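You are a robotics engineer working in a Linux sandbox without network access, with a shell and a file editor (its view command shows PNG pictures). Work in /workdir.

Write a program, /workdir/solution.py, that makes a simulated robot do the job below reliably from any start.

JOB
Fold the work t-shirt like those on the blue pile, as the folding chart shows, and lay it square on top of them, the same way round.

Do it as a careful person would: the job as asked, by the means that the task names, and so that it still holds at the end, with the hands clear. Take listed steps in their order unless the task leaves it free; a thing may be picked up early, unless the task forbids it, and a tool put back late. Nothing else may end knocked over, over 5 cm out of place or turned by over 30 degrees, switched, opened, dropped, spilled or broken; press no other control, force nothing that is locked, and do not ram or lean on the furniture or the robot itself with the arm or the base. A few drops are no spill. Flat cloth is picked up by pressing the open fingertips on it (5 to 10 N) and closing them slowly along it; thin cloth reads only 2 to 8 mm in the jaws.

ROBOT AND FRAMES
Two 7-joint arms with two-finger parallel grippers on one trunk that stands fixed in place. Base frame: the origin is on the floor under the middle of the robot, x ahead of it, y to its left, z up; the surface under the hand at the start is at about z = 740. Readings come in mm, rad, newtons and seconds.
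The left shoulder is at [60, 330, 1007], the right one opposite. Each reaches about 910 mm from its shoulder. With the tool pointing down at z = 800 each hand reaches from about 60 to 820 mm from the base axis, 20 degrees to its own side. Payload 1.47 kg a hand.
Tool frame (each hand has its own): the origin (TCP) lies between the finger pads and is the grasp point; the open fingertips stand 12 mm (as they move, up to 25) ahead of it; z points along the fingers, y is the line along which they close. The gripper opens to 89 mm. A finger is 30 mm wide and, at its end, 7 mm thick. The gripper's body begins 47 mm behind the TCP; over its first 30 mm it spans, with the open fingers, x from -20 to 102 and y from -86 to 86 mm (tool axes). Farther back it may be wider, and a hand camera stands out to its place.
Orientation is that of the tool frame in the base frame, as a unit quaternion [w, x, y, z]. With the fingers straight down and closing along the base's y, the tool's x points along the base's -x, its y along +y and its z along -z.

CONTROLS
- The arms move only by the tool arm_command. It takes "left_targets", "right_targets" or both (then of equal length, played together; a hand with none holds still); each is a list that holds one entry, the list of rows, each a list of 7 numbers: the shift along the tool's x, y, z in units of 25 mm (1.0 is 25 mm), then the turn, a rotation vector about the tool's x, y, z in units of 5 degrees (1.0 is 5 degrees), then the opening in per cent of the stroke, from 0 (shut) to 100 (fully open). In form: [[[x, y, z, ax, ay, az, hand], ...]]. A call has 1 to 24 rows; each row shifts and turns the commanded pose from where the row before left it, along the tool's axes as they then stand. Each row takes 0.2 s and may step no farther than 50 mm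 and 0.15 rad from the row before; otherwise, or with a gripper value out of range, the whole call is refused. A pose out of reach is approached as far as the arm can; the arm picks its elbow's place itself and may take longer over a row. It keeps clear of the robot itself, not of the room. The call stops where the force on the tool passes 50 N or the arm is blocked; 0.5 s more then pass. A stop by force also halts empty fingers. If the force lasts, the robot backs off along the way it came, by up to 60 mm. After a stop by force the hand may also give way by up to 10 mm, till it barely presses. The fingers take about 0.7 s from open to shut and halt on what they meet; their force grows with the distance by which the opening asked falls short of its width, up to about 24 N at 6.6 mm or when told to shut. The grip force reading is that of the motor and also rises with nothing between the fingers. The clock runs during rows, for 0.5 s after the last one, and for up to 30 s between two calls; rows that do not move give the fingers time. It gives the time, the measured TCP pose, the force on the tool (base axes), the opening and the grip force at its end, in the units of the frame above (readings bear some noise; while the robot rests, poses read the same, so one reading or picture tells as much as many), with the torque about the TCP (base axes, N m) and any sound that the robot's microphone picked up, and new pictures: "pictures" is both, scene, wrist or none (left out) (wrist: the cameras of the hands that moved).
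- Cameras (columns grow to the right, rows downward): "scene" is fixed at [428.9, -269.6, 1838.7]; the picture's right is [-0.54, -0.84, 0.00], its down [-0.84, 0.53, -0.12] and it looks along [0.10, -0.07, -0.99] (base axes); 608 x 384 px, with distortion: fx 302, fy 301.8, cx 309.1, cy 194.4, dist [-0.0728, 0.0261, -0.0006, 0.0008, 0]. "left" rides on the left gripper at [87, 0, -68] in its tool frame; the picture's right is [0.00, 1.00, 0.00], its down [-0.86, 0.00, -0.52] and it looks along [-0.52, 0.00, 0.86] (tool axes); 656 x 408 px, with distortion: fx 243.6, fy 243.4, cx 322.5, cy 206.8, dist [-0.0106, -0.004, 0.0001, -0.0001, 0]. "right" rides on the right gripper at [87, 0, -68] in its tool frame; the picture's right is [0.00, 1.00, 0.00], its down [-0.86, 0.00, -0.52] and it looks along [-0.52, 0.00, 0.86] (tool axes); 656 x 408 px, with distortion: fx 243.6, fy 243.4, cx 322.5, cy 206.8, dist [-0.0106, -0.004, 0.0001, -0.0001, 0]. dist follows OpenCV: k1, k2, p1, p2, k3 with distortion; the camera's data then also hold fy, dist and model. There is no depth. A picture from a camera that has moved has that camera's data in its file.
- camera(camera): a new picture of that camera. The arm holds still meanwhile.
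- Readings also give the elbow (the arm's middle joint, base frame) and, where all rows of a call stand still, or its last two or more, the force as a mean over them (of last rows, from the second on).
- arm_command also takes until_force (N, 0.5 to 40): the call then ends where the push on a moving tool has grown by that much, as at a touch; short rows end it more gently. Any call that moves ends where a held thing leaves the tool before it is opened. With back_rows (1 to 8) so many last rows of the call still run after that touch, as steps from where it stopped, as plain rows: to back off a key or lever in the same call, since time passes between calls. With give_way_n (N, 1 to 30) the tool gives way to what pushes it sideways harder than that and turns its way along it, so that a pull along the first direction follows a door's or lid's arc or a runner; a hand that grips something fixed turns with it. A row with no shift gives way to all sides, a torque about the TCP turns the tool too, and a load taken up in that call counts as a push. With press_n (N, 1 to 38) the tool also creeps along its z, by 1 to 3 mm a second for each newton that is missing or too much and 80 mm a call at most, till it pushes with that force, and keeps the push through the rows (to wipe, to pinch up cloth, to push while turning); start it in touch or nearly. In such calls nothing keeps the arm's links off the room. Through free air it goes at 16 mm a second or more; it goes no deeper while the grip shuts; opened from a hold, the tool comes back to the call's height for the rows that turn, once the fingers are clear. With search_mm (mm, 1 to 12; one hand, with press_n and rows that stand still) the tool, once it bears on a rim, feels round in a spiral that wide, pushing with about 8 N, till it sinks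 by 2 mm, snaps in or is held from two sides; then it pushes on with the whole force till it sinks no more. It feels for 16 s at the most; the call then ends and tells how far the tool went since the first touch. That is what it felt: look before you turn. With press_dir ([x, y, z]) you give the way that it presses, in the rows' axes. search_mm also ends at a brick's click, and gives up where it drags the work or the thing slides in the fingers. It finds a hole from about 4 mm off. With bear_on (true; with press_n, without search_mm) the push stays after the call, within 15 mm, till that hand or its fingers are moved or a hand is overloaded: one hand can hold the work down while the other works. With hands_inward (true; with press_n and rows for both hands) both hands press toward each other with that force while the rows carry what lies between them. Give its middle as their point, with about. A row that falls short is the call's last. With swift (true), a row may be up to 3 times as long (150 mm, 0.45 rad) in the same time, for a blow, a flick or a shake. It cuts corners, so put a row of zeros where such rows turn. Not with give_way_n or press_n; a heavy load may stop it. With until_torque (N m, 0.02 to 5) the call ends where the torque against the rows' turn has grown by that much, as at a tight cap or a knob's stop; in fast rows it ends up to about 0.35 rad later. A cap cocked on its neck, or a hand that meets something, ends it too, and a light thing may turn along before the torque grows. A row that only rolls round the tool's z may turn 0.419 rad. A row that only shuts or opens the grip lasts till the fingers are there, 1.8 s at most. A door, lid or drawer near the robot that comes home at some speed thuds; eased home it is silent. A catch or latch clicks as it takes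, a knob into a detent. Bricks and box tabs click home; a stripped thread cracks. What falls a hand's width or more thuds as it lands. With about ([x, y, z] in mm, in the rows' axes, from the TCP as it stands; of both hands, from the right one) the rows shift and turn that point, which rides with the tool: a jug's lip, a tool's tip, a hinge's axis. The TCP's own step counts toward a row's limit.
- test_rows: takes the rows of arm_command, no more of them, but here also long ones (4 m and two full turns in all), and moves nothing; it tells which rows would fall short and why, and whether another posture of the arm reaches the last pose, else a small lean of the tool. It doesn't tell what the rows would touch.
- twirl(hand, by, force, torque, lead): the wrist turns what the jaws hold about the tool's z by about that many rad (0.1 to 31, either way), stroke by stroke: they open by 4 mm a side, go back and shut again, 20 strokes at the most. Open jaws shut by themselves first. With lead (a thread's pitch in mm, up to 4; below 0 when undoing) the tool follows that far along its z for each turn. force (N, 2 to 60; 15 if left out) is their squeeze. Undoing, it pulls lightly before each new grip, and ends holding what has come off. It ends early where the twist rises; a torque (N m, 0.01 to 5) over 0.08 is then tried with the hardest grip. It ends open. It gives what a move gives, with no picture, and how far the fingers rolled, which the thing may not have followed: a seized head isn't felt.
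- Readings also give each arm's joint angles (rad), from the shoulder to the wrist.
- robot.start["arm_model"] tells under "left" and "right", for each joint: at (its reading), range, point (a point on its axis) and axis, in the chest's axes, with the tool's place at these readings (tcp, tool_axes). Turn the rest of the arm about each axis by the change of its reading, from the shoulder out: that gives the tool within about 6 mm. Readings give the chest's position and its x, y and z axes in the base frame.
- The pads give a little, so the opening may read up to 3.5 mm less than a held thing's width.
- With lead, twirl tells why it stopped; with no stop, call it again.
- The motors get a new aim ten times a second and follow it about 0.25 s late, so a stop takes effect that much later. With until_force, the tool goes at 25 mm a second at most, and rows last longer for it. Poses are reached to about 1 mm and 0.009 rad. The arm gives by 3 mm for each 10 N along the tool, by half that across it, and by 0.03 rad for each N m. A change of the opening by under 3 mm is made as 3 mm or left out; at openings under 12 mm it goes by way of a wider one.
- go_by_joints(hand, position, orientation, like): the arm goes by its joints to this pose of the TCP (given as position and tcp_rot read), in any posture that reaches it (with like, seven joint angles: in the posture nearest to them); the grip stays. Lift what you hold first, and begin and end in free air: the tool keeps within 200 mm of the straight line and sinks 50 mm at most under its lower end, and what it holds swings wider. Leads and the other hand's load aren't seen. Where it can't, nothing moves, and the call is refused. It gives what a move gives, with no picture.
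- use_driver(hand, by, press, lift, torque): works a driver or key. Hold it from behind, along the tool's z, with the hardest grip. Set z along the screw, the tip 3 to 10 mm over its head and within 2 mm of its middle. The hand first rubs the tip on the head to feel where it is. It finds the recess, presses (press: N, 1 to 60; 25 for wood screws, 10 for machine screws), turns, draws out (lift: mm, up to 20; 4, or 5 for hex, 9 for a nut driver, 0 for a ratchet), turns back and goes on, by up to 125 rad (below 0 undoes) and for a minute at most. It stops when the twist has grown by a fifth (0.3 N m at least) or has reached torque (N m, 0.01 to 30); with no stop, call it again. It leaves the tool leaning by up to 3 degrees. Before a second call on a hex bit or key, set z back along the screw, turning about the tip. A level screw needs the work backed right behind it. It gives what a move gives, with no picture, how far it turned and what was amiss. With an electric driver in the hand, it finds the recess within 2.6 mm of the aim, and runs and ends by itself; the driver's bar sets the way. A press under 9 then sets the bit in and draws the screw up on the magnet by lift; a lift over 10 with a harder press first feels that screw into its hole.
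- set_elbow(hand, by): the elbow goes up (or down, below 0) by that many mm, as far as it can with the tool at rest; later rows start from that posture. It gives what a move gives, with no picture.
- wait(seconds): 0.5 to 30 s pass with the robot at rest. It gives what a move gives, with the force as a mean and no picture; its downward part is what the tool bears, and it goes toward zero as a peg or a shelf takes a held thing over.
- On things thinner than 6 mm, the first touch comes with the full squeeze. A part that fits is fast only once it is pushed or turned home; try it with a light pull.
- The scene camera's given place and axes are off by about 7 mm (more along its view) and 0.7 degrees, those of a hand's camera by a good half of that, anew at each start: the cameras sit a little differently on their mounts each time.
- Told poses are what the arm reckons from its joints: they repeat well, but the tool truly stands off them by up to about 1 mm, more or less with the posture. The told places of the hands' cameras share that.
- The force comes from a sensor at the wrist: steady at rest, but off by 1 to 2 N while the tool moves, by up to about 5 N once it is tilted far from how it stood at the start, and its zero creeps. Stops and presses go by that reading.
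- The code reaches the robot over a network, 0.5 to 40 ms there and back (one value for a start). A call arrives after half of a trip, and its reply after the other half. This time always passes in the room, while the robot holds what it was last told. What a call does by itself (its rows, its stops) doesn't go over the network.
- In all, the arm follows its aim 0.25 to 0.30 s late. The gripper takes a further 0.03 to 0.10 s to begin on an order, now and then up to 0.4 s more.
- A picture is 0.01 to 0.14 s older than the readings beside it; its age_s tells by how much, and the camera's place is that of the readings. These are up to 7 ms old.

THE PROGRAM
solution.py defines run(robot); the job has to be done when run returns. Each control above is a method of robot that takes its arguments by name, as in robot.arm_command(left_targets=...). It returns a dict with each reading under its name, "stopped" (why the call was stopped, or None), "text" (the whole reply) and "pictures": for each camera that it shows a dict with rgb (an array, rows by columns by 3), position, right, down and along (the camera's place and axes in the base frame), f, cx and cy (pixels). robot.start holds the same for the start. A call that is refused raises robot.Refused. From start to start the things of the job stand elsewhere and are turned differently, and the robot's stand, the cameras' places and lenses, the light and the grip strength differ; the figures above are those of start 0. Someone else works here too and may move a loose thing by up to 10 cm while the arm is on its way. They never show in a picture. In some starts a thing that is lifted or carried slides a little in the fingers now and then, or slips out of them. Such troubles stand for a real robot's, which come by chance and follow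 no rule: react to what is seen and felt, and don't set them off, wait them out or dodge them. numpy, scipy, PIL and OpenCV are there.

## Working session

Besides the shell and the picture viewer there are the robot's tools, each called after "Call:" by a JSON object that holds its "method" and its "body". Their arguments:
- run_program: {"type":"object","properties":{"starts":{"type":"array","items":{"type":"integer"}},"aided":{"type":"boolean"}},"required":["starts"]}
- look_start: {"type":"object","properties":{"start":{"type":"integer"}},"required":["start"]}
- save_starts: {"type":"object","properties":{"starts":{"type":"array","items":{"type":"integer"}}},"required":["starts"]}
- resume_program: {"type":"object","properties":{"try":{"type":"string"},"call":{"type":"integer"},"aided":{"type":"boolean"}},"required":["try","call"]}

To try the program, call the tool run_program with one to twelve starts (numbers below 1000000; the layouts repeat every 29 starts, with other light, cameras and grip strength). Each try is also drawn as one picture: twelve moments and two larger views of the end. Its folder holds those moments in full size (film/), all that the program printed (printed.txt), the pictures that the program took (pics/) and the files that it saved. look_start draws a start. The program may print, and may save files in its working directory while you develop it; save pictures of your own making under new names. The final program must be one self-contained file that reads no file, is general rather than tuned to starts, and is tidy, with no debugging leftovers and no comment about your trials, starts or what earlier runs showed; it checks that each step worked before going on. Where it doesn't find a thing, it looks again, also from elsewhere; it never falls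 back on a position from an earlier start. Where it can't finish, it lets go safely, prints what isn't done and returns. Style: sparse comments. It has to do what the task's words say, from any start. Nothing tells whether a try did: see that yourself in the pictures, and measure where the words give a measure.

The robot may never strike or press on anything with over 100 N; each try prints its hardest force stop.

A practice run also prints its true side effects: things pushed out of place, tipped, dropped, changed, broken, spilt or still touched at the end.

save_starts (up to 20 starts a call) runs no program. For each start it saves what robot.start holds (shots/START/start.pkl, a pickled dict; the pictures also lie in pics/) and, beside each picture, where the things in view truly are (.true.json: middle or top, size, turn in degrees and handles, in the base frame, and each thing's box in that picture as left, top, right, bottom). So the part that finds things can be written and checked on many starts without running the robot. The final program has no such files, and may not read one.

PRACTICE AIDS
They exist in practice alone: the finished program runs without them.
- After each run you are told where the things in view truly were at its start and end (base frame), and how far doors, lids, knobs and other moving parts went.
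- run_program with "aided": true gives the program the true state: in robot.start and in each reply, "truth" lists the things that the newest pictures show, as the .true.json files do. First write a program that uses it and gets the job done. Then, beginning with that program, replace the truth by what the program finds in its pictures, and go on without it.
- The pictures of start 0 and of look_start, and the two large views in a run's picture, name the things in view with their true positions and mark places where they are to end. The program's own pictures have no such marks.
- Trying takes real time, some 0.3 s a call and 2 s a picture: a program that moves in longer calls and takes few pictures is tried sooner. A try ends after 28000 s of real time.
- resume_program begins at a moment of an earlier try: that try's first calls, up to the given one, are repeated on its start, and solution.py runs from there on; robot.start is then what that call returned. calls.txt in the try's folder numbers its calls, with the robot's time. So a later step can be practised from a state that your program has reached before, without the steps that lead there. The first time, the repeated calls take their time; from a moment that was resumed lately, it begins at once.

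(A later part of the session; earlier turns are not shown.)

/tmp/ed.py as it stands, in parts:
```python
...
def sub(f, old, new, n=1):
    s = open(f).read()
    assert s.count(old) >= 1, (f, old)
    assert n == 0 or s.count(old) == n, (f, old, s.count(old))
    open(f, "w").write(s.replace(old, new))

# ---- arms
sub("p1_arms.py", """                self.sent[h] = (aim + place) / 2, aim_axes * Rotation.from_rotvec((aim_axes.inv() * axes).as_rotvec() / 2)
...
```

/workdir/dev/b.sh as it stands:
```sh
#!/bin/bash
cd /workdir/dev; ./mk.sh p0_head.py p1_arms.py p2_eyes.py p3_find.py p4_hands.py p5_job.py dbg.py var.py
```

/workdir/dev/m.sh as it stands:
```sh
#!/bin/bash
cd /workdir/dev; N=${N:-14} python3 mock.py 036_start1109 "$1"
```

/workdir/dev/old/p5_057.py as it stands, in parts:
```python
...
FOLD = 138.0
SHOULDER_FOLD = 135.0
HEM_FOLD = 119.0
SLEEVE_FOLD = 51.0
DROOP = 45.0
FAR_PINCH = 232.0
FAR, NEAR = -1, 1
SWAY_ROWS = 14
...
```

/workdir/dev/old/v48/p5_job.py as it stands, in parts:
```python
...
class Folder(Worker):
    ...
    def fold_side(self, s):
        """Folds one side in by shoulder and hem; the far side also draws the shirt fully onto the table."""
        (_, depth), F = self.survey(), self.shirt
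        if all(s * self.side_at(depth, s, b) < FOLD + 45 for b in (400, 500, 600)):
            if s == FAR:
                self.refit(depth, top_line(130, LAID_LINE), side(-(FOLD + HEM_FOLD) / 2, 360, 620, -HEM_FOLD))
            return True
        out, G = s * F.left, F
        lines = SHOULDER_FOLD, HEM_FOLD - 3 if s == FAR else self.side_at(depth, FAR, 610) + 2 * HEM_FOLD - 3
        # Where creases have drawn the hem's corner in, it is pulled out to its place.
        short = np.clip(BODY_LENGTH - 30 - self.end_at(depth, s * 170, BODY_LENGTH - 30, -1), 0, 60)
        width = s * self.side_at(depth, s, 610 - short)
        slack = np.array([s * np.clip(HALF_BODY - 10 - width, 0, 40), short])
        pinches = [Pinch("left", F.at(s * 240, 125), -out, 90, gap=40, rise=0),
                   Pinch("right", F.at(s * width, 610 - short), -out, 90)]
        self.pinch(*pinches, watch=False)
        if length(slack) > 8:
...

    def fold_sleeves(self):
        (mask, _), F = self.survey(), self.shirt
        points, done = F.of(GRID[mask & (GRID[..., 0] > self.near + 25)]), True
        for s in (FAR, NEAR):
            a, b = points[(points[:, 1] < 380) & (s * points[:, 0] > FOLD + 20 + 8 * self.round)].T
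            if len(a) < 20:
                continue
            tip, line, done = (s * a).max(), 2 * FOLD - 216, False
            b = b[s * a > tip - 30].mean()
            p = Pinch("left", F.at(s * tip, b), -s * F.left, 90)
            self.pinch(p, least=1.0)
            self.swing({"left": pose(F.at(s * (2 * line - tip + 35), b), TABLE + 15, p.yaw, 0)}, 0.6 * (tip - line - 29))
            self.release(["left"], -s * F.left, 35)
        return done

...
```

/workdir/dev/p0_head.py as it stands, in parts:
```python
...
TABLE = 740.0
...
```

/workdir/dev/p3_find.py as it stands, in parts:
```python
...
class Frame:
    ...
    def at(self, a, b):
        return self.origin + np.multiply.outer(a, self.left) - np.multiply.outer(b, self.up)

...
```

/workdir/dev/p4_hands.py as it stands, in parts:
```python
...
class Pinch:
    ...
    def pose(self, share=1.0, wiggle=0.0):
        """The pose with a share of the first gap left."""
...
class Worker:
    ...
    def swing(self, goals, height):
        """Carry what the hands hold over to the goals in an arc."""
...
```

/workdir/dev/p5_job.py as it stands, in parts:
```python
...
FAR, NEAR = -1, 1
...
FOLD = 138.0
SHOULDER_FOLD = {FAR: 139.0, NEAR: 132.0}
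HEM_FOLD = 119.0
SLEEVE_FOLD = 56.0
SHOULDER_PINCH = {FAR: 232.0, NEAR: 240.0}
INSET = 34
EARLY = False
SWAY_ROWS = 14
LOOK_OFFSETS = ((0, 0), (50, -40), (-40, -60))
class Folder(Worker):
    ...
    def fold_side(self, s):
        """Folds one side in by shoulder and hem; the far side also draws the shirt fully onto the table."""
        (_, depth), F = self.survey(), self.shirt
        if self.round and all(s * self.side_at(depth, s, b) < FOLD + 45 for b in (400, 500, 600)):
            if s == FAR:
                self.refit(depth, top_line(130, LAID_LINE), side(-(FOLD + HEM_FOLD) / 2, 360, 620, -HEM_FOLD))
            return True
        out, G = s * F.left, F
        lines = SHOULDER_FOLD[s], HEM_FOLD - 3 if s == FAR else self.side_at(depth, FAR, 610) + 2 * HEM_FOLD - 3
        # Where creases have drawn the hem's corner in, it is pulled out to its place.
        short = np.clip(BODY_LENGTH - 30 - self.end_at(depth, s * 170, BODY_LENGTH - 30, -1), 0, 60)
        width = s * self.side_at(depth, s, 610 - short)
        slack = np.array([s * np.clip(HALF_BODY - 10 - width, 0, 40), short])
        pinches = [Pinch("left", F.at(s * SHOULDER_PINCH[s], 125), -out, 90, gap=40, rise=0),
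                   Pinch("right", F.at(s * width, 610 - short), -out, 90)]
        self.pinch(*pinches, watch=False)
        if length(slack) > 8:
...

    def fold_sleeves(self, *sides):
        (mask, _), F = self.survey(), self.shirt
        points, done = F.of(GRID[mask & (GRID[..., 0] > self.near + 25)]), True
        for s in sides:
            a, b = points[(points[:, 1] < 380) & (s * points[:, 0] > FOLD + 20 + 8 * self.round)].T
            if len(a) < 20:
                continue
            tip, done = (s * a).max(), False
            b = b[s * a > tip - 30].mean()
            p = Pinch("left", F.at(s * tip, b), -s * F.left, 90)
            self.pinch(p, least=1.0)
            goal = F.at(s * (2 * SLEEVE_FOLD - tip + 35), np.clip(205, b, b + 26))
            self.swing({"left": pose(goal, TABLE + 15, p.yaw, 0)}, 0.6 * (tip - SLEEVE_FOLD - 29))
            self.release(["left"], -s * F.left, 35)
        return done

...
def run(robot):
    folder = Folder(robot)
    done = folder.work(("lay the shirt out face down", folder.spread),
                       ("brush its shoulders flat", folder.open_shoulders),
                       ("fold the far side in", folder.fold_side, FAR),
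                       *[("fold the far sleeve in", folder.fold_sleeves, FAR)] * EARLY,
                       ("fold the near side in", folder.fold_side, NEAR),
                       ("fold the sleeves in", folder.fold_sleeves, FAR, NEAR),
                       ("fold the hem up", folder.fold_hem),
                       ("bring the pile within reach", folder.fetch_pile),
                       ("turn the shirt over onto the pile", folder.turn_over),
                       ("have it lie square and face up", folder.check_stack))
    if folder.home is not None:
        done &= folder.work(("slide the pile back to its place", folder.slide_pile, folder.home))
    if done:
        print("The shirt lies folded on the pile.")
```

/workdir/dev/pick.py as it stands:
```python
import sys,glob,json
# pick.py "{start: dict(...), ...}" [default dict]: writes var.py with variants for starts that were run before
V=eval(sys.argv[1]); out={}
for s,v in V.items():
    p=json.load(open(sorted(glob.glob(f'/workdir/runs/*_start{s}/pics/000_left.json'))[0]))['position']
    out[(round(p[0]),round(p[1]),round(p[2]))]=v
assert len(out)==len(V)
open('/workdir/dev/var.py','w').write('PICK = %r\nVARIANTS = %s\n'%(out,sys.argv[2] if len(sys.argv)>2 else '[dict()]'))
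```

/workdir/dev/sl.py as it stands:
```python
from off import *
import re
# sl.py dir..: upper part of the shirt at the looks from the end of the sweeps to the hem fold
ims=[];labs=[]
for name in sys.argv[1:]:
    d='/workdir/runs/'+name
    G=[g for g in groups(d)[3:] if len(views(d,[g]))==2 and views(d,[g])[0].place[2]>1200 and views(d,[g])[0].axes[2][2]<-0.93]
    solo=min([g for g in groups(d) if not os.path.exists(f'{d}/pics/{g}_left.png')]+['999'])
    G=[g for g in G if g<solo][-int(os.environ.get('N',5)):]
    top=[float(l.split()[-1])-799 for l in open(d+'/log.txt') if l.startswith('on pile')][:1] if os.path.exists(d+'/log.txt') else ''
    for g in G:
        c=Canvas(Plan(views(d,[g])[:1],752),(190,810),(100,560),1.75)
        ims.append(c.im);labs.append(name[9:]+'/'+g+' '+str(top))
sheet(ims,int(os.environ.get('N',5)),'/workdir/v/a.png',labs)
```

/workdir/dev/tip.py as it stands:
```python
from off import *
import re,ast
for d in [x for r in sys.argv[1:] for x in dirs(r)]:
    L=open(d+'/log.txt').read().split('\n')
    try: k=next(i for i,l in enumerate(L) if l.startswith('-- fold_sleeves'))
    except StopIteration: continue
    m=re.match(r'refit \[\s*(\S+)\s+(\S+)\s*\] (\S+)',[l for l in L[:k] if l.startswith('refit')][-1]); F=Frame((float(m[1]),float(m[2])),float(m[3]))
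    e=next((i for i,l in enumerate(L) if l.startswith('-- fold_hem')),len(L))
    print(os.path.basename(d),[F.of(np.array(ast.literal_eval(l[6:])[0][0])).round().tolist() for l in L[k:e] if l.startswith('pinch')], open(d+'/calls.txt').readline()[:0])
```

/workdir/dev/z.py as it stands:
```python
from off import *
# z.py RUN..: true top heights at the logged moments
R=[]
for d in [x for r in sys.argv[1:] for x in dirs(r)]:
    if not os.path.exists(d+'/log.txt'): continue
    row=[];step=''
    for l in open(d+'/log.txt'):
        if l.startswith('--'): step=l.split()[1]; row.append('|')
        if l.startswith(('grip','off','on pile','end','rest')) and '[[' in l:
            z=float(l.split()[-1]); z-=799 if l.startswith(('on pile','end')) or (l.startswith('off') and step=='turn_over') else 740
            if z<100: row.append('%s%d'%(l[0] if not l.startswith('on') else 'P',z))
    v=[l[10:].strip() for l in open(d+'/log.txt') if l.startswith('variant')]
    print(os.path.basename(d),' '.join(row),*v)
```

```bash
cd /workdir/dev; python3 z.py 058 | cut -c1-200; python3 tab.py 058; grep -l "LET GO" ../runs/058*/log.txt; python3 hm2.py 058;  python3 fin.py 058 "on pile"
```

```text
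058_start1200 | g56 r36 | r45 r35 | g34 r41 | g42 r36 | g36 r35 | g34 r37 | g37 o43 r43 | | r43 g44 o38 r97 | P38 | e38 e38 {'EARLY': True, 'INSET': 34}
058_start1201 | g56 r31 | r60 r33 | g36 r40 | g40 r41 | g41 r40 | g40 r40 | g42 o49 r49 | | r49 g48 o37 r96 | P37 | e37 e37 {'EARLY': True, 'INSET': 50}
058_start1202 | g56 r35 | r43 r42 | g42 r35 | g35 r39 | g39 g35 r35 | g38 o45 r45 | | r45 g44 o39 r98 | P39 | e39 e39 {'EARLY': False, 'INSET': 50}
058_start1203 | g56 r34 | r27 r26 | g28 r46 | g46 r46 | g47 g33 r42 | g42 o48 r48 | | r48 g47 o38 r97 | P38 | e38 e38 {'EARLY': False, 'INSET': 50}
058_start1204 | g56 r38 | r58 r38 | g40 r42 | g37 r33 | g33 r34 | g34 r37 | g41 o41 r41 | | r41 g47 o34 r93 | P34 | e34 e34 {'EARLY': True, 'INSET': 34}
058_start1205 | g56 r37 | r40 r50 r43 | g43 r40 | g40 r40 | g37 g34 r40 | g38 o45 r45 | | r45 g45 o35 r94 | P35 | e35 e35 {'EARLY': False, 'INSET': 50}
058_start1207 | g56 r33 | r57 r59 r48 | g48 r40 | g41 r37 | g37 r37 | g36 r47 | g47 o63 r63 | | r63 g62 o35 r94 | P35 | e35 e35 {'EARLY': True, 'INSET': 50}
058_start1208 | g56 r31 | r52 | g52 r34 | g33 r34 | g34 g37 r44 | g44 o43 r43 | | r43 g45 o47 | P47 | e47 e47 {'EARLY': False, 'INSET': 50}
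058_start1209 | g56 r33 | r59 r52 | g52 r32 | g32 r27 | g28 r33 | g33 r41 | g41 o40 r40 | | r40 g49 o39 r98 | P39 | e39 e39 {'EARLY': True, 'INSET': 34}
058_start1210 | g56 r36 | r37 r36 | g36 r47 | g47 r47 | g47 g42 r40 | g40 o47 r47 | | r47 g43 o39 r98 | P39 | e39 e39 {'EARLY': False, 'INSET': 50}
058_start1211 | g56 r43 | r61 r44 | g44 r42 | g42 r26 | g27 r38 | g35 r36 | g41 o46 r46 | | r46 g43 o40 r99 | P40 | e40 e39 {'EARLY': True, 'INSET': 50}
058_start1212 | g56 r34 | r30 r30 | g30 r42 | g41 r41 | g43 g42 r34 | g34 o48 r48 | | r48 g45 o43 | P43 | e43 e43 {'EARLY': False, 'INSET': 50}
1200 table w [252 266 272 253 244] neck  -6 | packet [ 126 -123  131 -133  140 -141] end [370, 372, 361] neck -14 | hang -20 | pile (near+) neck -27 sh [ 136. -154.] w 289
1201 table w [254 264 263 244 232] neck  -1 | packet [ 132 -129  133 -132  134 -133] end [345, 353, 345] neck  -4 | hang  -9 | pile (near+) neck -17 sh [ 129. -133.] w 262
1202 table w [255 277 271 256 242] neck   4 | packet [ 128 -127  135 -138  145 -145] end [349, 356, 354] neck   4 | hang  -5 | pile (near+) neck   0 sh [ 142. -131.] w 272
1203 table w [246 254 257 250 230] neck  -6 | packet [ 125 -125  125 -125  131 -134] end [346, 352, 343] neck -12 | hang  -4 | pile (near+) neck  -9 sh [ 124. -116.] w 239
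1204 table w [261 265 266 251 241] neck   8 | packet [ 128 -127  131 -134  133 -137] end [356, 364, 361] neck   9 | hang  14 | pile (near+) neck   4 sh [ 139. -137.] w 275
1205 table w [252 275 269 244 232] neck   5 | packet [ 125 -128  137 -136  137 -136] end [358, 365, 354] neck   3 | hang   5 | pile (near+) neck   1 sh [ 132. -130.] w 262
1207 table w [251 265 272 255 227] neck   9 | packet [ 134 -136  142 -136  140 -143] end [341, 348, 342] neck  -9 | hang -21 | pile (near+) neck -27 sh [ 147. -158.] w 304
1208 table w [253 260 267 258 234] neck  -6 | packet [ 126 -125  128 -125  134 -132] end [350, 356, 347] neck -10 | hang   4 | pile (near+) neck -13 sh [ 120. -126.] w 246
1209 table w [250 266 258 243 234] neck  -1 | packet [ 124 -124  132 -132  132 -134] end [351, 360, 350] neck  -3 | hang   7 | pile (near+) neck   0 sh [ 143. -123.] w 266
1210 table w [258 271 266 242 238] neck  -2 | packet [ 126 -126  132 -137  141 -142] end [361, 366, 355] neck  -9 | hang   5 | pile (near+) neck   0 sh [ 135. -118.] w 252
1211 table w [260 266 262 240 232] neck   0 | packet [ 128 -129  137 -132  135 -138] end [360, 366, 360] neck  -2 | hang -11 | pile (near+) neck  -3 sh [ 117. -124.] w 241
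1212 table w [258 272 263 238 242] neck   0 | packet [ 127 -127  135 -137  140 -141] end [360, 374, 366] neck   0 | hang  -2 | pile (near+) neck  -3 sh [ 130. -118.] w 248
058_start1200 base 217 good 0.96 q 0.53 [ 2. 13. 22. 35. 42.] true top 38.0
058_start1201 base 218 good 1.00 q 0.55 [14. 20. 23. 32. 34.] true top 37.0
058_start1202 base 216 good 0.98 q 0.58 [11. 18. 25. 35. 38.] true top 39.0
058_start1203 base 220 good 0.99 q 0.62 [15. 21. 25. 33. 36.] true top 38.0
058_start1204 base 218 good 0.99 q 0.47 [10. 20. 23. 29. 32.] true top 34.0
058_start1205 base 220 good 0.87 q 0.39 [ 9. 21. 26. 34. 50.] true top 35.0
058_start1207 base 219 good 0.98 q 0.55 [13. 18. 21. 27. 37.] true top 35.0
058_start1208 base 224 good 0.95 q 0.48 [11. 19. 25. 39. 46.] true top 47.0
058_start1209 base 214 good 0.98 q 0.53 [10. 19. 25. 34. 37.] true top 39.0
058_start1210 base 216 good 0.98 q 0.56 [16. 22. 28. 34. 37.] true top 39.0
058_start1211 base 220 good 0.97 q 0.55 [11. 21. 27. 37. 41.] true top 40.0
058_start1212 base 217 good 0.97 q 0.50 [ 7. 19. 25. 37. 44.] true top 43.0
058_start1200 {'EARLY': True, 'INSET': 34} corners [[-135, 18, -7], [154, 19, -8], [133, 360, 16], [-138, 345, 12]] neck [27. -0.] top 38.0
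058_start1201 {'EARLY': True, 'INSET': 50} corners [[-130, 343, 22], [-131, 30, 19], [139, 23, 7], [124, 361, 14]] neck [15.  9.] top 37.0
058_start1202 {'EARLY': False, 'INSET': 50} corners [[-142, 29, 13], [130, 15, 0], [131, 350, 13], [-136, 352, 8]] neck [0. 4.] top 39.0
058_start1203 {'EARLY': False, 'INSET': 50} corners [[-124, 16, -7], [116, 13, 5], [128, 343, 22], [-132, 337, 27]] neck [9. 4.] top 38.0
058_start1204 {'EARLY': True, 'INSET': 34} corners [[-137, 15, 14], [139, 28, 1], [132, 359, 22], [-125, 365, 19]] neck [-4.  9.] top 34.0
058_start1205 {'EARLY': False, 'INSET': 50} corners [[-139, 20, 0], [126, 13, 10], [132, 353, 25], [-133, 355, 8]] neck [-6.  6.] top 35.0
058_start1207 {'EARLY': True, 'INSET': 50} corners [[-143, 336, 12], [-147, 51, -3], [158, 22, -3], [134, 346, 18]] neck [27.  2.] top 35.0
058_start1208 {'EARLY': False, 'INSET': 50} corners [[-132, 351, 18], [-118, 21, 15], [121, 27, 30], [121, 358, 14]] neck [14. 18.] top 47.0
058_start1209 {'EARLY': True, 'INSET': 34} corners [[-121, 365, 17], [-141, 37, 15], [123, 20, 4], [130, 353, 13]] neck [ 1. 15.] top 39.0
058_start1210 {'EARLY': False, 'INSET': 50} corners [[-135, 20, 16], [116, 7, 25], [133, 351, 25], [-134, 345, 10]] neck [1. 1.] top 39.0
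058_start1211 {'EARLY': True, 'INSET': 50} corners [[-123, 22, 8], [123, 10, 2], [126, 355, 16], [-134, 348, 21]] neck [4. 6.] top 40.0
058_start1212 {'EARLY': False, 'INSET': 50} corners [[-138, 37, 16], [114, 17, 10], [132, 354, 23], [-127, 370, 28]] neck [-5. 20.] top 43.0
```

View /workdir/v/a.png

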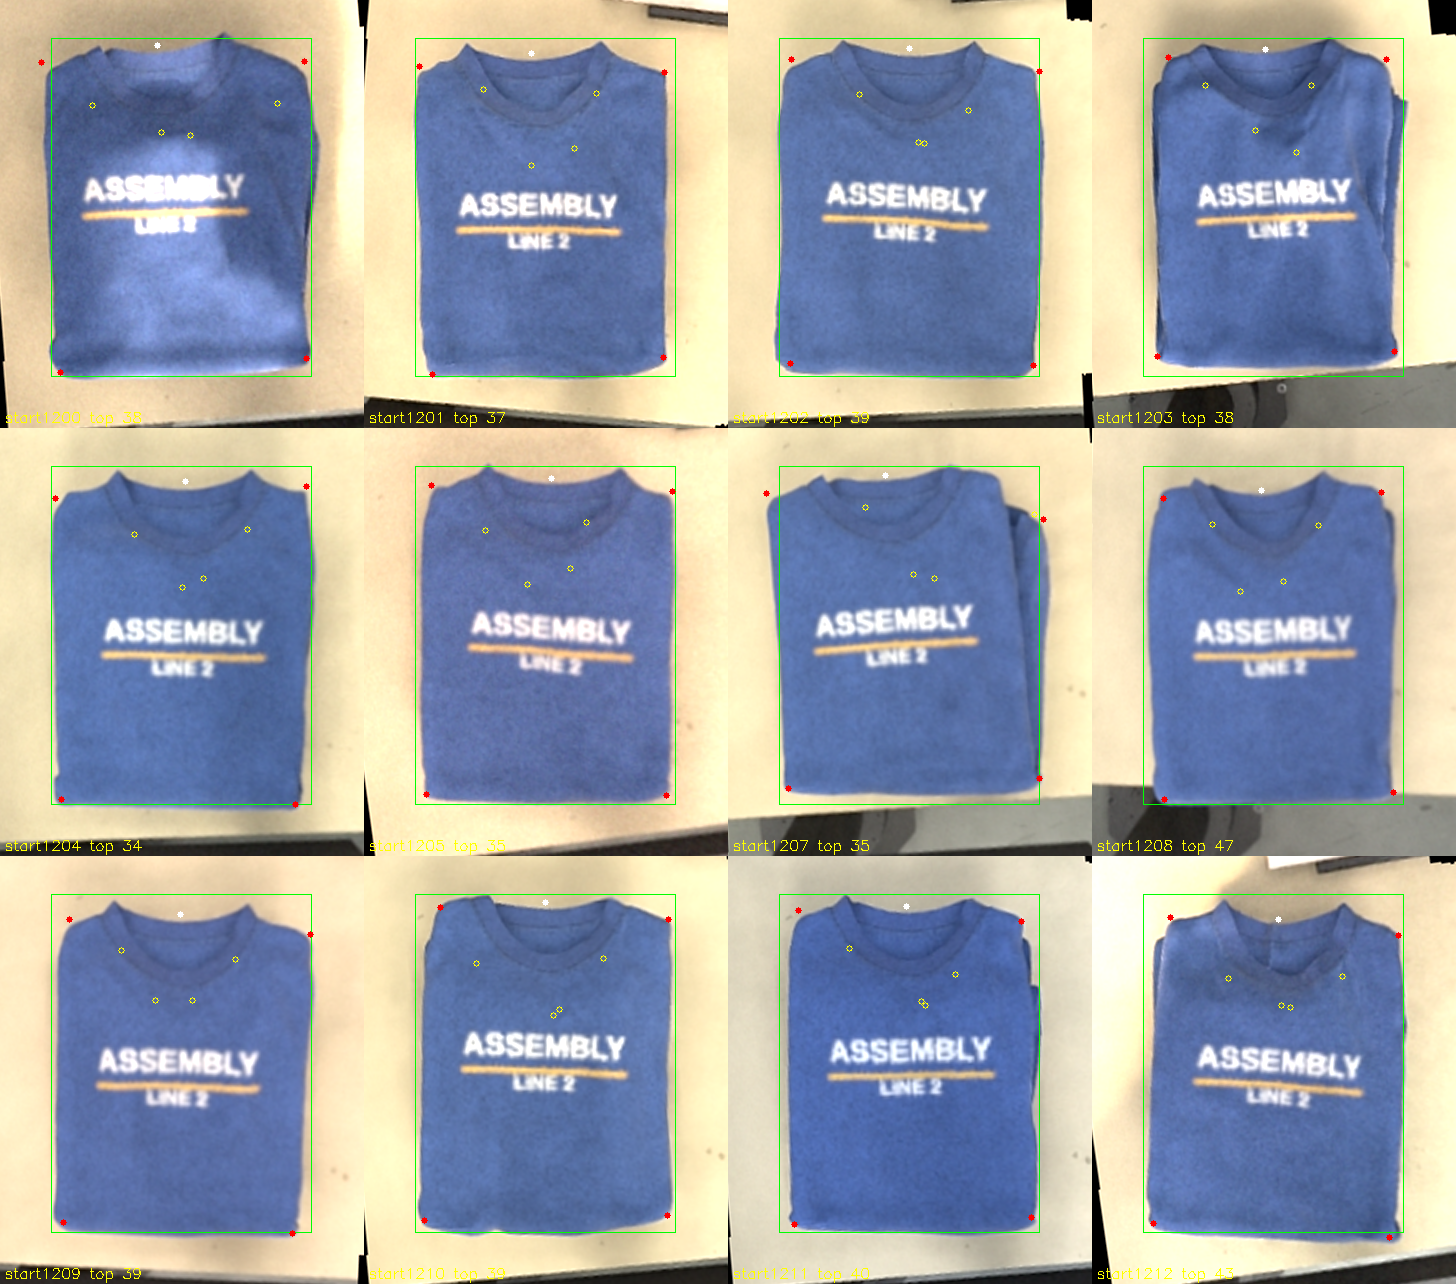

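```bash
cd /workdir/dev; python3 tip.py 056 057 058 | cut -c1-80
```

```text
056_start1189 [[-133.0, 161.0], [152.0, 169.0]] 
056_start1190 [[-177.0, 174.0], [145.0, 146.0]] 
056_start1191 [[-155.0, 162.0], [142.0, 153.0]] 
056_start1192 [[-159.0, 159.0], [147.0, 170.0]] 
056_start1193 [[-143.0, 158.0], [143.0, 146.0]] 
056_start1194 [[-166.0, 155.0], [161.0, 178.0]] 
056_start1195 [[-143.0, 157.0], [155.0, 150.0]] 
056_start1196 [[-167.0, 175.0], [146.0, 155.0]] 
056_start1197 [[-135.0, 163.0], [158.0, 170.0]] 
056_start1198 [[-159.0, 165.0], [148.0, 158.0]] 
056_start1199 [[-147.0, 154.0], [143.0, 131.0]] 
056_start1206 [[-166.0, 161.0], [145.0, 165.0]] 
057_start1200 [[-172.0, 173.0], [150.0, 152.0]] 
057_start1201 [[-168.0, 157.0], [161.0, 160.0]] 
057_start1202 [[-175.0, 163.0], [141.0, 160.0]] 
057_start1203 [[-155.0, 168.0], [157.0, 158.0]] 
057_start1204 [[-174.0, 163.0], [148.0, 145.0]] 
057_start1205 [[-168.0, 161.0], [155.0, 158.0]] 
057_start1207 [[-173.0, 161.0], [151.0, 145.0]] 
057_start1208 [[-161.0, 161.0], [161.0, 157.0]] 
057_start1209 [[-175.0, 171.0], [141.0, 146.0]] 
057_start1210 [[-187.0, 173.0], [130.0, 127.0]] 
057_start1211 [[-166.0, 165.0], [145.0, 153.0]] 
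057_start1212 [[-164.0, 169.0], [152.0, 164.0]] 
058_start1200 [[-178.0, 168.0], [205.0, 125.0], [149.0, 160.0]] 
058_start1201 [[-179.0, 162.0], [205.0, 125.0], [137.0, 147.0]] 
058_start1202 [[-172.0, 162.0], [149.0, 155.0]] 
058_start1203 [[-177.0, 158.0], [149.0, 156.0]] 
058_start1204 [[-142.0, 162.0], [205.0, 125.0], [146.0, 159.0]] 
058_start1205 [[-168.0, 165.0], [150.0, 154.0]] 
058_start1207 [[-172.0, 159.0], [204.0, 124.0], [144.0, 156.0]] 
058_start1208 [[-168.0, 156.0], [159.0, 153.0]] 
058_start1209 [[-175.0, 175.0], [205.0, 125.0], [137.0, 153.0]] 
058_start1210 [[-181.0, 162.0], [132.0, 137.0]] 
058_start1211 [[-168.0, 174.0], [205.0, 125.0], [137.0, 169.0]] 
058_start1212 [[-162.0, 179.0], [144.0, 159.0]] 
```

```bash
cd /workdir/dev; N=6 python3 sl.py 058_start1207 058_start1200 058_start1208 058_start1212
```

```text
(no output)
```

View /workdir/v/a.png

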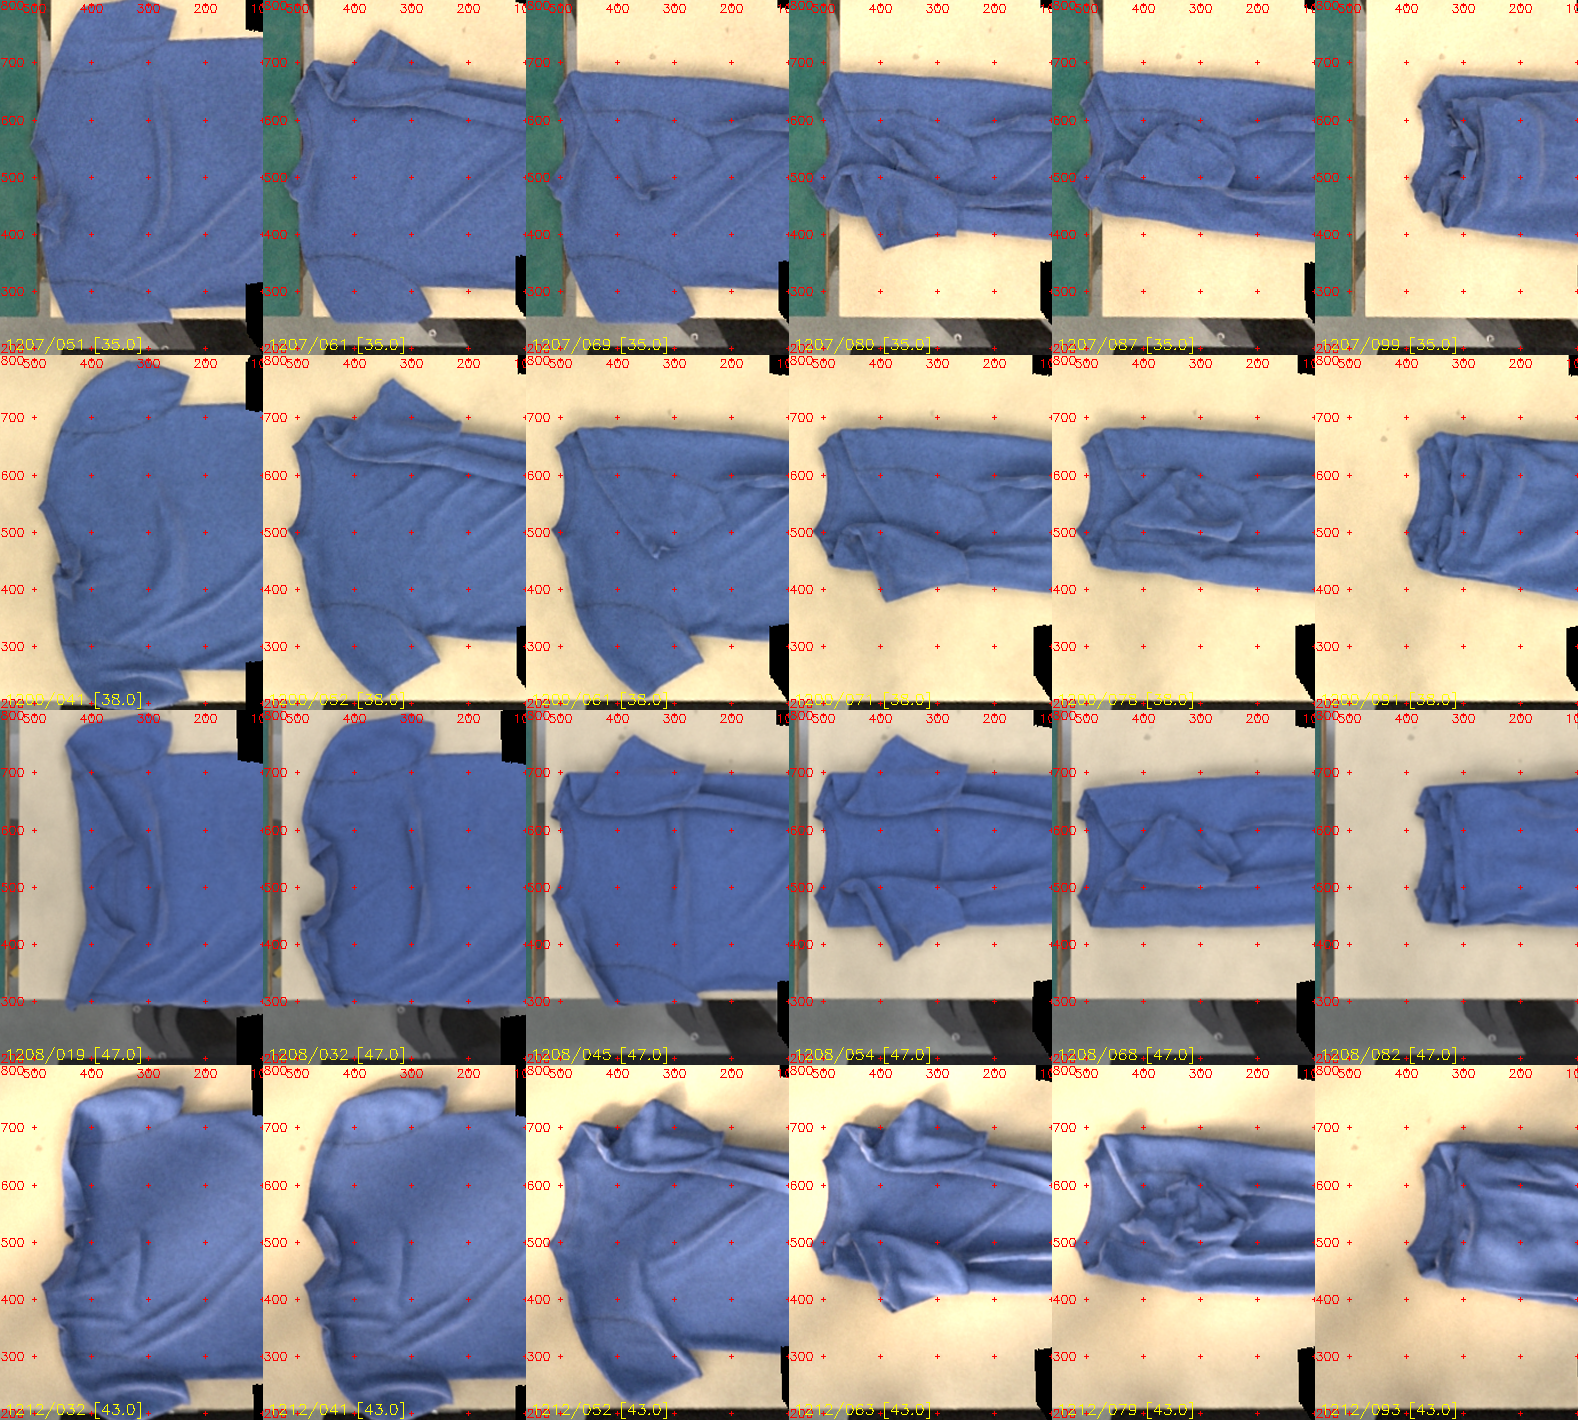

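```bash
cd /workdir/dev; python3 - <<'E'
exec(open("/tmp/ed.py").read().split("# ---- arms")[0])
sub("p5_job.py", '''SHOULDER_FOLD = {FAR: 139.0, NEAR: 132.0}
HEM_FOLD = 119.0
SLEEVE_FOLD = 56.0
SHOULDER_PINCH = {FAR: 232.0, NEAR: 240.0}
INSET = 34
EARLY = False
''','''SHOULDER_FOLD = 135.0
HEM_FOLD = 119.0
SLEEVE_FOLD = {FAR: 67.0, NEAR: 57.0}
SHOULDER_PINCH = {FAR: 232.0, NEAR: 240.0}
INSET = 34
''')
sub("p5_job.py", "lines = SHOULDER_FOLD[s], HEM", "lines = SHOULDER_FOLD, HEM")
sub("p5_job.py", '''    def fold_sleeves(self, *sides):
''','''    def fold_sleeves(self):
''')
sub("p5_job.py", '''        for s in sides:
            a, b = points''','''        for s in (FAR, NEAR):
            a, b = points''')
sub("p5_job.py", '''            tip, done = (s * a).max(), False
''','''            tip, line, done = (s * a).max(), SLEEVE_FOLD[s], False
''')
sub("p5_job.py", '''            goal = F.at(s * (2 * SLEEVE_FOLD - tip + 35), np.clip(205, b, b + 26))
            self.swing({"left": pose(goal, TABLE + 15, p.yaw, 0)}, 0.6 * (tip - SLEEVE_FOLD - 29))
''','''            goal = F.at(s * (2 * line - tip + 35), np.clip(205, b, b + 26))
            self.swing({"left": pose(goal, TABLE + 15, p.yaw, 0)}, 0.6 * (tip - line - 29))
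''')
sub("p5_job.py", '''                       *[("fold the far sleeve in", folder.fold_sleeves, FAR)] * EARLY,
                       ("fold the near side in", folder.fold_side, NEAR),
                       ("fold the sleeves in", folder.fold_sleeves, FAR, NEAR),''','''                       ("fold the near side in", folder.fold_side, NEAR),
                       ("fold the sleeves in", folder.fold_sleeves),''')
E
python3 pick.py "{}" "[dict(INSET=34),dict(INSET=27)]"; ./b.sh;  N=80 ./m.sh "['000','005','006','009','020','028','034','046','055','056','064','070','076','080','084','086','087','096','097','101','112','113','116','123','125']" 2>&1 | tail -3
```

```text
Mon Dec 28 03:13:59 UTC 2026
Trying again: the pile is not to be seen.
Stopped: the pile is not to be seen. Not done: slide the pile back to its place.
mock time 226
```

Call:
{"method": "run_program", "body": {"starts": [1213,1214,1215,1216,1217,1218,1219,1220,1221,1222,1223,1224], "aided": true}}

```text
start 1213: the program ran to its end; ended at 323 s after 99 calls; force stops 0; side effects: none; picture: runs/059_start1213/film.png
truly, at the start (base frame, mm): work t-shirt middle [474.0, -70.0, 751.0], its own corners (two of the hem, then the upper outer ends) [[626.0, -52.0, 766.0], [375.0, 36.0, 790.0], [597.0, -359.0, 741.0], [347.0, 229.0, 741.0]], the middle of its top edge [649.0, 20.0, 742.0], 47% lying open; folded work t-shirt middle [453.0, -651.0, 789.0], turned -96.0 degrees; folded work t-shirt middle [469.0, -659.0, 769.0], turned -95.0 degrees; folded work t-shirt middle [463.0, -656.0, 749.0], turned -97.0 degrees
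truly, at the end (base frame, mm): work t-shirt middle [435.0, -647.0, 813.0], its own corners (two of the hem, then the upper outer ends) [[580.0, -589.0, 804.0], [565.0, -725.0, 804.0], [514.0, -648.0, 807.0], [521.0, -660.0, 819.0]], the middle of its top edge [612.0, -683.0, 800.0], 29% lying open; folded work t-shirt middle [455.0, -645.0, 789.0], turned -97.0 degrees; folded work t-shirt middle [472.0, -652.0, 769.0], turned -96.0 degrees
The shirt lies folded on the pile.

start 1214: the program ran to its end; ended at 299 s after 98 calls; force stops 0; side effects: none; picture: runs/059_start1214/film.png
truly, at the start (base frame, mm): work t-shirt middle [415.0, -47.0, 751.0], its own corners (two of the hem, then the upper outer ends) [[569.0, -42.0, 766.0], [326.0, 66.0, 790.0], [514.0, -345.0, 741.0], [314.0, 261.0, 741.0]], the middle of its top edge [597.0, 27.0, 742.0], 47% lying open; folded work t-shirt middle [449.0, -582.0, 789.0], turned -92.0 degrees
truly, at the end (base frame, mm): work t-shirt middle [433.0, -578.0, 814.0], its own corners (two of the hem, then the upper outer ends) [[587.0, -498.0, 804.0], [550.0, -657.0, 805.0], [503.0, -584.0, 807.0], [515.0, -578.0, 816.0]], the middle of its top edge [617.0, -586.0, 800.0], 28% lying open; folded work t-shirt middle [452.0, -578.0, 789.0], turned -93.0 degrees; folded work t-shirt middle [470.0, -579.0, 769.0], turned -92.0 degrees
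The shirt lies folded on the pile.

start 1215: the program ran to its end; ended at 314 s after 107 calls; force stops 0; side effects: none; picture: runs/059_start1215/film.png
truly, at the start (base frame, mm): work t-shirt middle [445.0, 27.0, 751.0], its own corners (two of the hem, then the upper outer ends) [[596.0, 52.0, 766.0], [341.0, 128.0, 790.0], [582.0, -256.0, 741.0], [304.0, 319.0, 741.0]], the middle of its top edge [615.0, 125.0, 742.0], 47% lying open; folded work t-shirt middle [422.0, -459.0, 789.0], turned -88.0 degrees; folded work t-shirt middle [437.0, -455.0, 769.0], turned -87.0 degrees; folded work t-shirt middle [431.0, -453.0, 749.0], turned -90.0 degrees
truly, at the end (base frame, mm): work t-shirt middle [407.0, -448.0, 813.0], its own corners (two of the hem, then the upper outer ends) [[503.0, -377.0, 806.0], [546.0, -516.0, 803.0], [498.0, -439.0, 809.0], [502.0, -439.0, 825.0]], the middle of its top edge [596.0, -438.0, 800.0], 31% lying open; folded work t-shirt middle [428.0, -453.0, 789.0], turned -88.0 degrees; folded work t-shirt middle [444.0, -447.0, 769.0], turned -87.0 degrees
The shirt lies folded on the pile.

start 1216: the program ran to its end; ended at 318 s after 99 calls; force stops 0; side effects: none; picture: runs/059_start1216/film.png
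truly, at the start (base frame, mm): work t-shirt middle [527.0, -84.0, 751.0], its own corners (two of the hem, then the upper outer ends) [[677.0, -54.0, 766.0], [420.0, 14.0, 790.0], [672.0, -362.0, 741.0], [378.0, 204.0, 741.0]], the middle of its top edge [694.0, 19.0, 742.0], 47% lying open; folded work t-shirt middle [473.0, -619.0, 789.0], turned -94.0 degrees; folded work t-shirt middle [491.0, -623.0, 769.0], turned -93.0 degrees; folded work t-shirt middle [484.0, -621.0, 749.0], turned -95.0 degrees
truly, at the end (base frame, mm): work t-shirt middle [445.0, -627.0, 812.0], its own corners (two of the hem, then the upper outer ends) [[564.0, -556.0, 801.0], [560.0, -765.0, 803.0], [539.0, -626.0, 814.0], [526.0, -615.0, 803.0]], the middle of its top edge [633.0, -657.0, 800.0], 31% lying open; folded work t-shirt middle [462.0, -618.0, 789.0], turned -95.0 degrees; folded work t-shirt middle [479.0, -623.0, 769.0], turned -94.0 degrees
The shirt lies folded on the pile.

start 1217: the program ran to its end; ended at 321 s after 101 calls; force stops 0; side effects: none; picture: runs/059_start1217/film.png
truly, at the start (base frame, mm): work t-shirt middle [433.0, -54.0, 751.0], its own corners (two of the hem, then the upper outer ends) [[581.0, -17.0, 766.0], [322.0, 39.0, 790.0], [590.0, -325.0, 741.0], [271.0, 228.0, 741.0]], the middle of its top edge [595.0, 56.0, 742.0], 47% lying open; folded work t-shirt middle [438.0, -655.0, 789.0], turned -81.0 degrees; folded work t-shirt middle [452.0, -649.0, 769.0], turned -80.0 degrees; folded work t-shirt middle [446.0, -642.0, 749.0], turned -83.0 degrees
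truly, at the end (base frame, mm): work t-shirt middle [436.0, -667.0, 813.0], its own corners (two of the hem, then the upper outer ends) [[548.0, -562.0, 806.0], [563.0, -750.0, 806.0], [533.0, -664.0, 821.0], [517.0, -664.0, 811.0]], the middle of its top edge [630.0, -646.0, 801.0], 31% lying open; folded work t-shirt middle [450.0, -654.0, 789.0], turned -83.0 degrees; folded work t-shirt middle [464.0, -646.0, 769.0], turned -82.0 degrees
The shirt lies folded on the pile.

start 1218: the program ran to its end; ended at 330 s after 106 calls; force stops 0; side effects: none; picture: runs/059_start1218/film.png
truly, at the start (base frame, mm): work t-shirt middle [579.0, -48.0, 751.0], its own corners (two of the hem, then the upper outer ends) [[728.0, -13.0, 766.0], [469.0, 47.0, 790.0], [733.0, -321.0, 741.0], [420.0, 236.0, 741.0]], the middle of its top edge [742.0, 61.0, 742.0], 47% lying open
truly, at the end (base frame, mm): work t-shirt middle [504.0, -622.0, 813.0], its own corners (two of the hem, then the upper outer ends) [[614.0, -573.0, 805.0], [633.0, -711.0, 803.0], [590.0, -620.0, 803.0], [602.0, -612.0, 818.0]], the middle of its top edge [692.0, -624.0, 800.0], 31% lying open; folded work t-shirt middle [525.0, -614.0, 789.0], turned -89.0 degrees; folded work t-shirt middle [540.0, -610.0, 769.0], turned -87.0 degrees
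The shirt lies folded on the pile.

start 1219: the program ran to its end; ended at 300 s after 95 calls; force stops 0; side effects: none; picture: runs/059_start1219/film.png
truly, at the start (base frame, mm): work t-shirt middle [406.0, -12.0, 751.0], its own corners (two of the hem, then the upper outer ends) [[555.0, 20.0, 766.0], [297.0, 84.0, 790.0], [556.0, -288.0, 741.0], [252.0, 273.0, 741.0]], the middle of its top edge [571.0, 94.0, 742.0], 47% lying open; folded work t-shirt middle [427.0, -587.0, 789.0], turned -90.0 degrees
truly, at the end (base frame, mm): work t-shirt middle [421.0, -584.0, 814.0], its own corners (two of the hem, then the upper outer ends) [[610.0, -512.0, 809.0], [526.0, -669.0, 818.0], [498.0, -596.0, 814.0], [480.0, -598.0, 820.0]], the middle of its top edge [597.0, -584.0, 803.0], 27% lying open; folded work t-shirt middle [439.0, -586.0, 789.0], turned -92.0 degrees; folded work t-shirt middle [457.0, -586.0, 769.0], turned -91.0 degrees
The shirt lies folded on the pile.

start 1220: the program ran to its end; ended at 315 s after 104 calls; force stops 0; side effects: none; picture: runs/059_start1220/film.png
truly, at the start (base frame, mm): work t-shirt middle [445.0, -21.0, 751.0], its own corners (two of the hem, then the upper outer ends) [[590.0, 29.0, 766.0], [326.0, 62.0, 790.0], [625.0, -278.0, 741.0], [259.0, 246.0, 741.0]], the middle of its top edge [597.0, 103.0, 742.0], 47% lying open; folded work t-shirt middle [449.0, -570.0, 789.0], turned -79.0 degrees; folded work t-shirt middle [463.0, -566.0, 769.0], turned -78.0 degrees; folded work t-shirt middle [457.0, -559.0, 749.0], turned -81.0 degrees
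truly, at the end (base frame, mm): work t-shirt middle [438.0, -573.0, 813.0], its own corners (two of the hem, then the upper outer ends) [[542.0, -449.0, 803.0], [577.0, -632.0, 803.0], [530.0, -569.0, 824.0], [516.0, -545.0, 818.0]], the middle of its top edge [622.0, -538.0, 800.0], 30% lying open; folded work t-shirt middle [459.0, -565.0, 789.0], turned -79.0 degrees; folded work t-shirt middle [472.0, -560.0, 769.0], turned -78.0 degrees
The shirt lies folded on the pile.

start 1221: the program ran to its end; ended at 312 s after 99 calls; force stops 0; side effects: none; picture: runs/059_start1221/film.png
truly, at the start (base frame, mm): work t-shirt middle [570.0, -8.0, 751.0], its own corners (two of the hem, then the upper outer ends) [[717.0, 35.0, 766.0], [455.0, 81.0, 790.0], [738.0, -273.0, 741.0], [397.0, 267.0, 741.0]], the middle of its top edge [728.0, 109.0, 742.0], 47% lying open
truly, at the end (base frame, mm): work t-shirt middle [537.0, -529.0, 812.0], its own corners (two of the hem, then the upper outer ends) [[672.0, -445.0, 804.0], [690.0, -617.0, 803.0], [630.0, -525.0, 815.0], [625.0, -514.0, 821.0]], the middle of its top edge [720.0, -525.0, 800.0], 30% lying open; folded work t-shirt middle [554.0, -529.0, 789.0], turned -86.0 degrees; folded work t-shirt middle [569.0, -520.0, 769.0], turned -84.0 degrees
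The shirt lies folded on the pile.

start 1222: the program ran to its end; ended at 317 s after 101 calls; force stops 0; side effects: none; picture: runs/059_start1222/film.png
truly, at the start (base frame, mm): work t-shirt middle [469.0, 15.0, 751.0], its own corners (two of the hem, then the upper outer ends) [[619.0, 46.0, 766.0], [362.0, 113.0, 790.0], [615.0, -263.0, 741.0], [319.0, 303.0, 741.0]], the middle of its top edge [636.0, 118.0, 742.0], 47% lying open
truly, at the end (base frame, mm): work t-shirt middle [411.0, -568.0, 812.0], its own corners (two of the hem, then the upper outer ends) [[559.0, -480.0, 805.0], [539.0, -661.0, 803.0], [497.0, -581.0, 808.0], [494.0, -567.0, 820.0]], the middle of its top edge [593.0, -587.0, 800.0], 29% lying open; folded work t-shirt middle [428.0, -563.0, 789.0], turned -92.0 degrees; folded work t-shirt middle [445.0, -564.0, 769.0], turned -91.0 degrees
The shirt lies folded on the pile.

start 1223: the program ran to its end; ended at 314 s after 108 calls; force stops 0; side effects: none; picture: runs/059_start1223/film.png
truly, at the start (base frame, mm): work t-shirt middle [570.0, 93.0, 751.0], its own corners (two of the hem, then the upper outer ends) [[722.0, 76.0, 766.0], [497.0, 218.0, 790.0], [624.0, -217.0, 741.0], [515.0, 413.0, 741.0]], the middle of its top edge [760.0, 140.0, 742.0], 47% lying open; folded work t-shirt middle [526.0, -477.0, 789.0], turned -86.0 degrees; folded work t-shirt middle [541.0, -470.0, 769.0], turned -85.0 degrees; folded work t-shirt middle [535.0, -468.0, 749.0], turned -87.0 degrees
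truly, at the end (base frame, mm): work t-shirt middle [507.0, -478.0, 811.0], its own corners (two of the hem, then the upper outer ends) [[628.0, -351.0, 806.0], [662.0, -531.0, 804.0], [597.0, -462.0, 805.0], [566.0, -490.0, 824.0]], the middle of its top edge [691.0, -463.0, 801.0], 30% lying open; folded work t-shirt middle [519.0, -474.0, 789.0], turned -86.0 degrees; folded work t-shirt middle [534.0, -466.0, 769.0], turned -84.0 degrees
The shirt lies folded on the pile.

start 1224: the program ran to its end; ended at 305 s after 98 calls; force stops 0; side effects: none; picture: runs/059_start1224/film.png
truly, at the start (base frame, mm): work t-shirt middle [445.0, 88.0, 751.0], its own corners (two of the hem, then the upper outer ends) [[598.0, 97.0, 766.0], [353.0, 200.0, 790.0], [550.0, -208.0, 741.0], [338.0, 394.0, 741.0]], the middle of its top edge [625.0, 167.0, 742.0], 47% lying open; folded work t-shirt middle [446.0, -517.0, 789.0], turned -97.0 degrees; folded work t-shirt middle [462.0, -525.0, 769.0], turned -96.0 degrees; folded work t-shirt middle [456.0, -521.0, 749.0], turned -98.0 degrees; folding chart middle [814.0, -579.0, 875.0], turned -101.0 degrees
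truly, at the end (base frame, mm): work t-shirt middle [423.0, -510.0, 813.0], its own corners (two of the hem, then the upper outer ends) [[572.0, -441.0, 803.0], [534.0, -590.0, 811.0], [502.0, -524.0, 804.0], [504.0, -528.0, 814.0]], the middle of its top edge [608.0, -531.0, 800.0], 29% lying open; folded work t-shirt middle [441.0, -513.0, 789.0], turned -98.0 degrees; folded work t-shirt middle [457.0, -522.0, 769.0], turned -97.0 degrees
The shirt lies folded on the pile.
```

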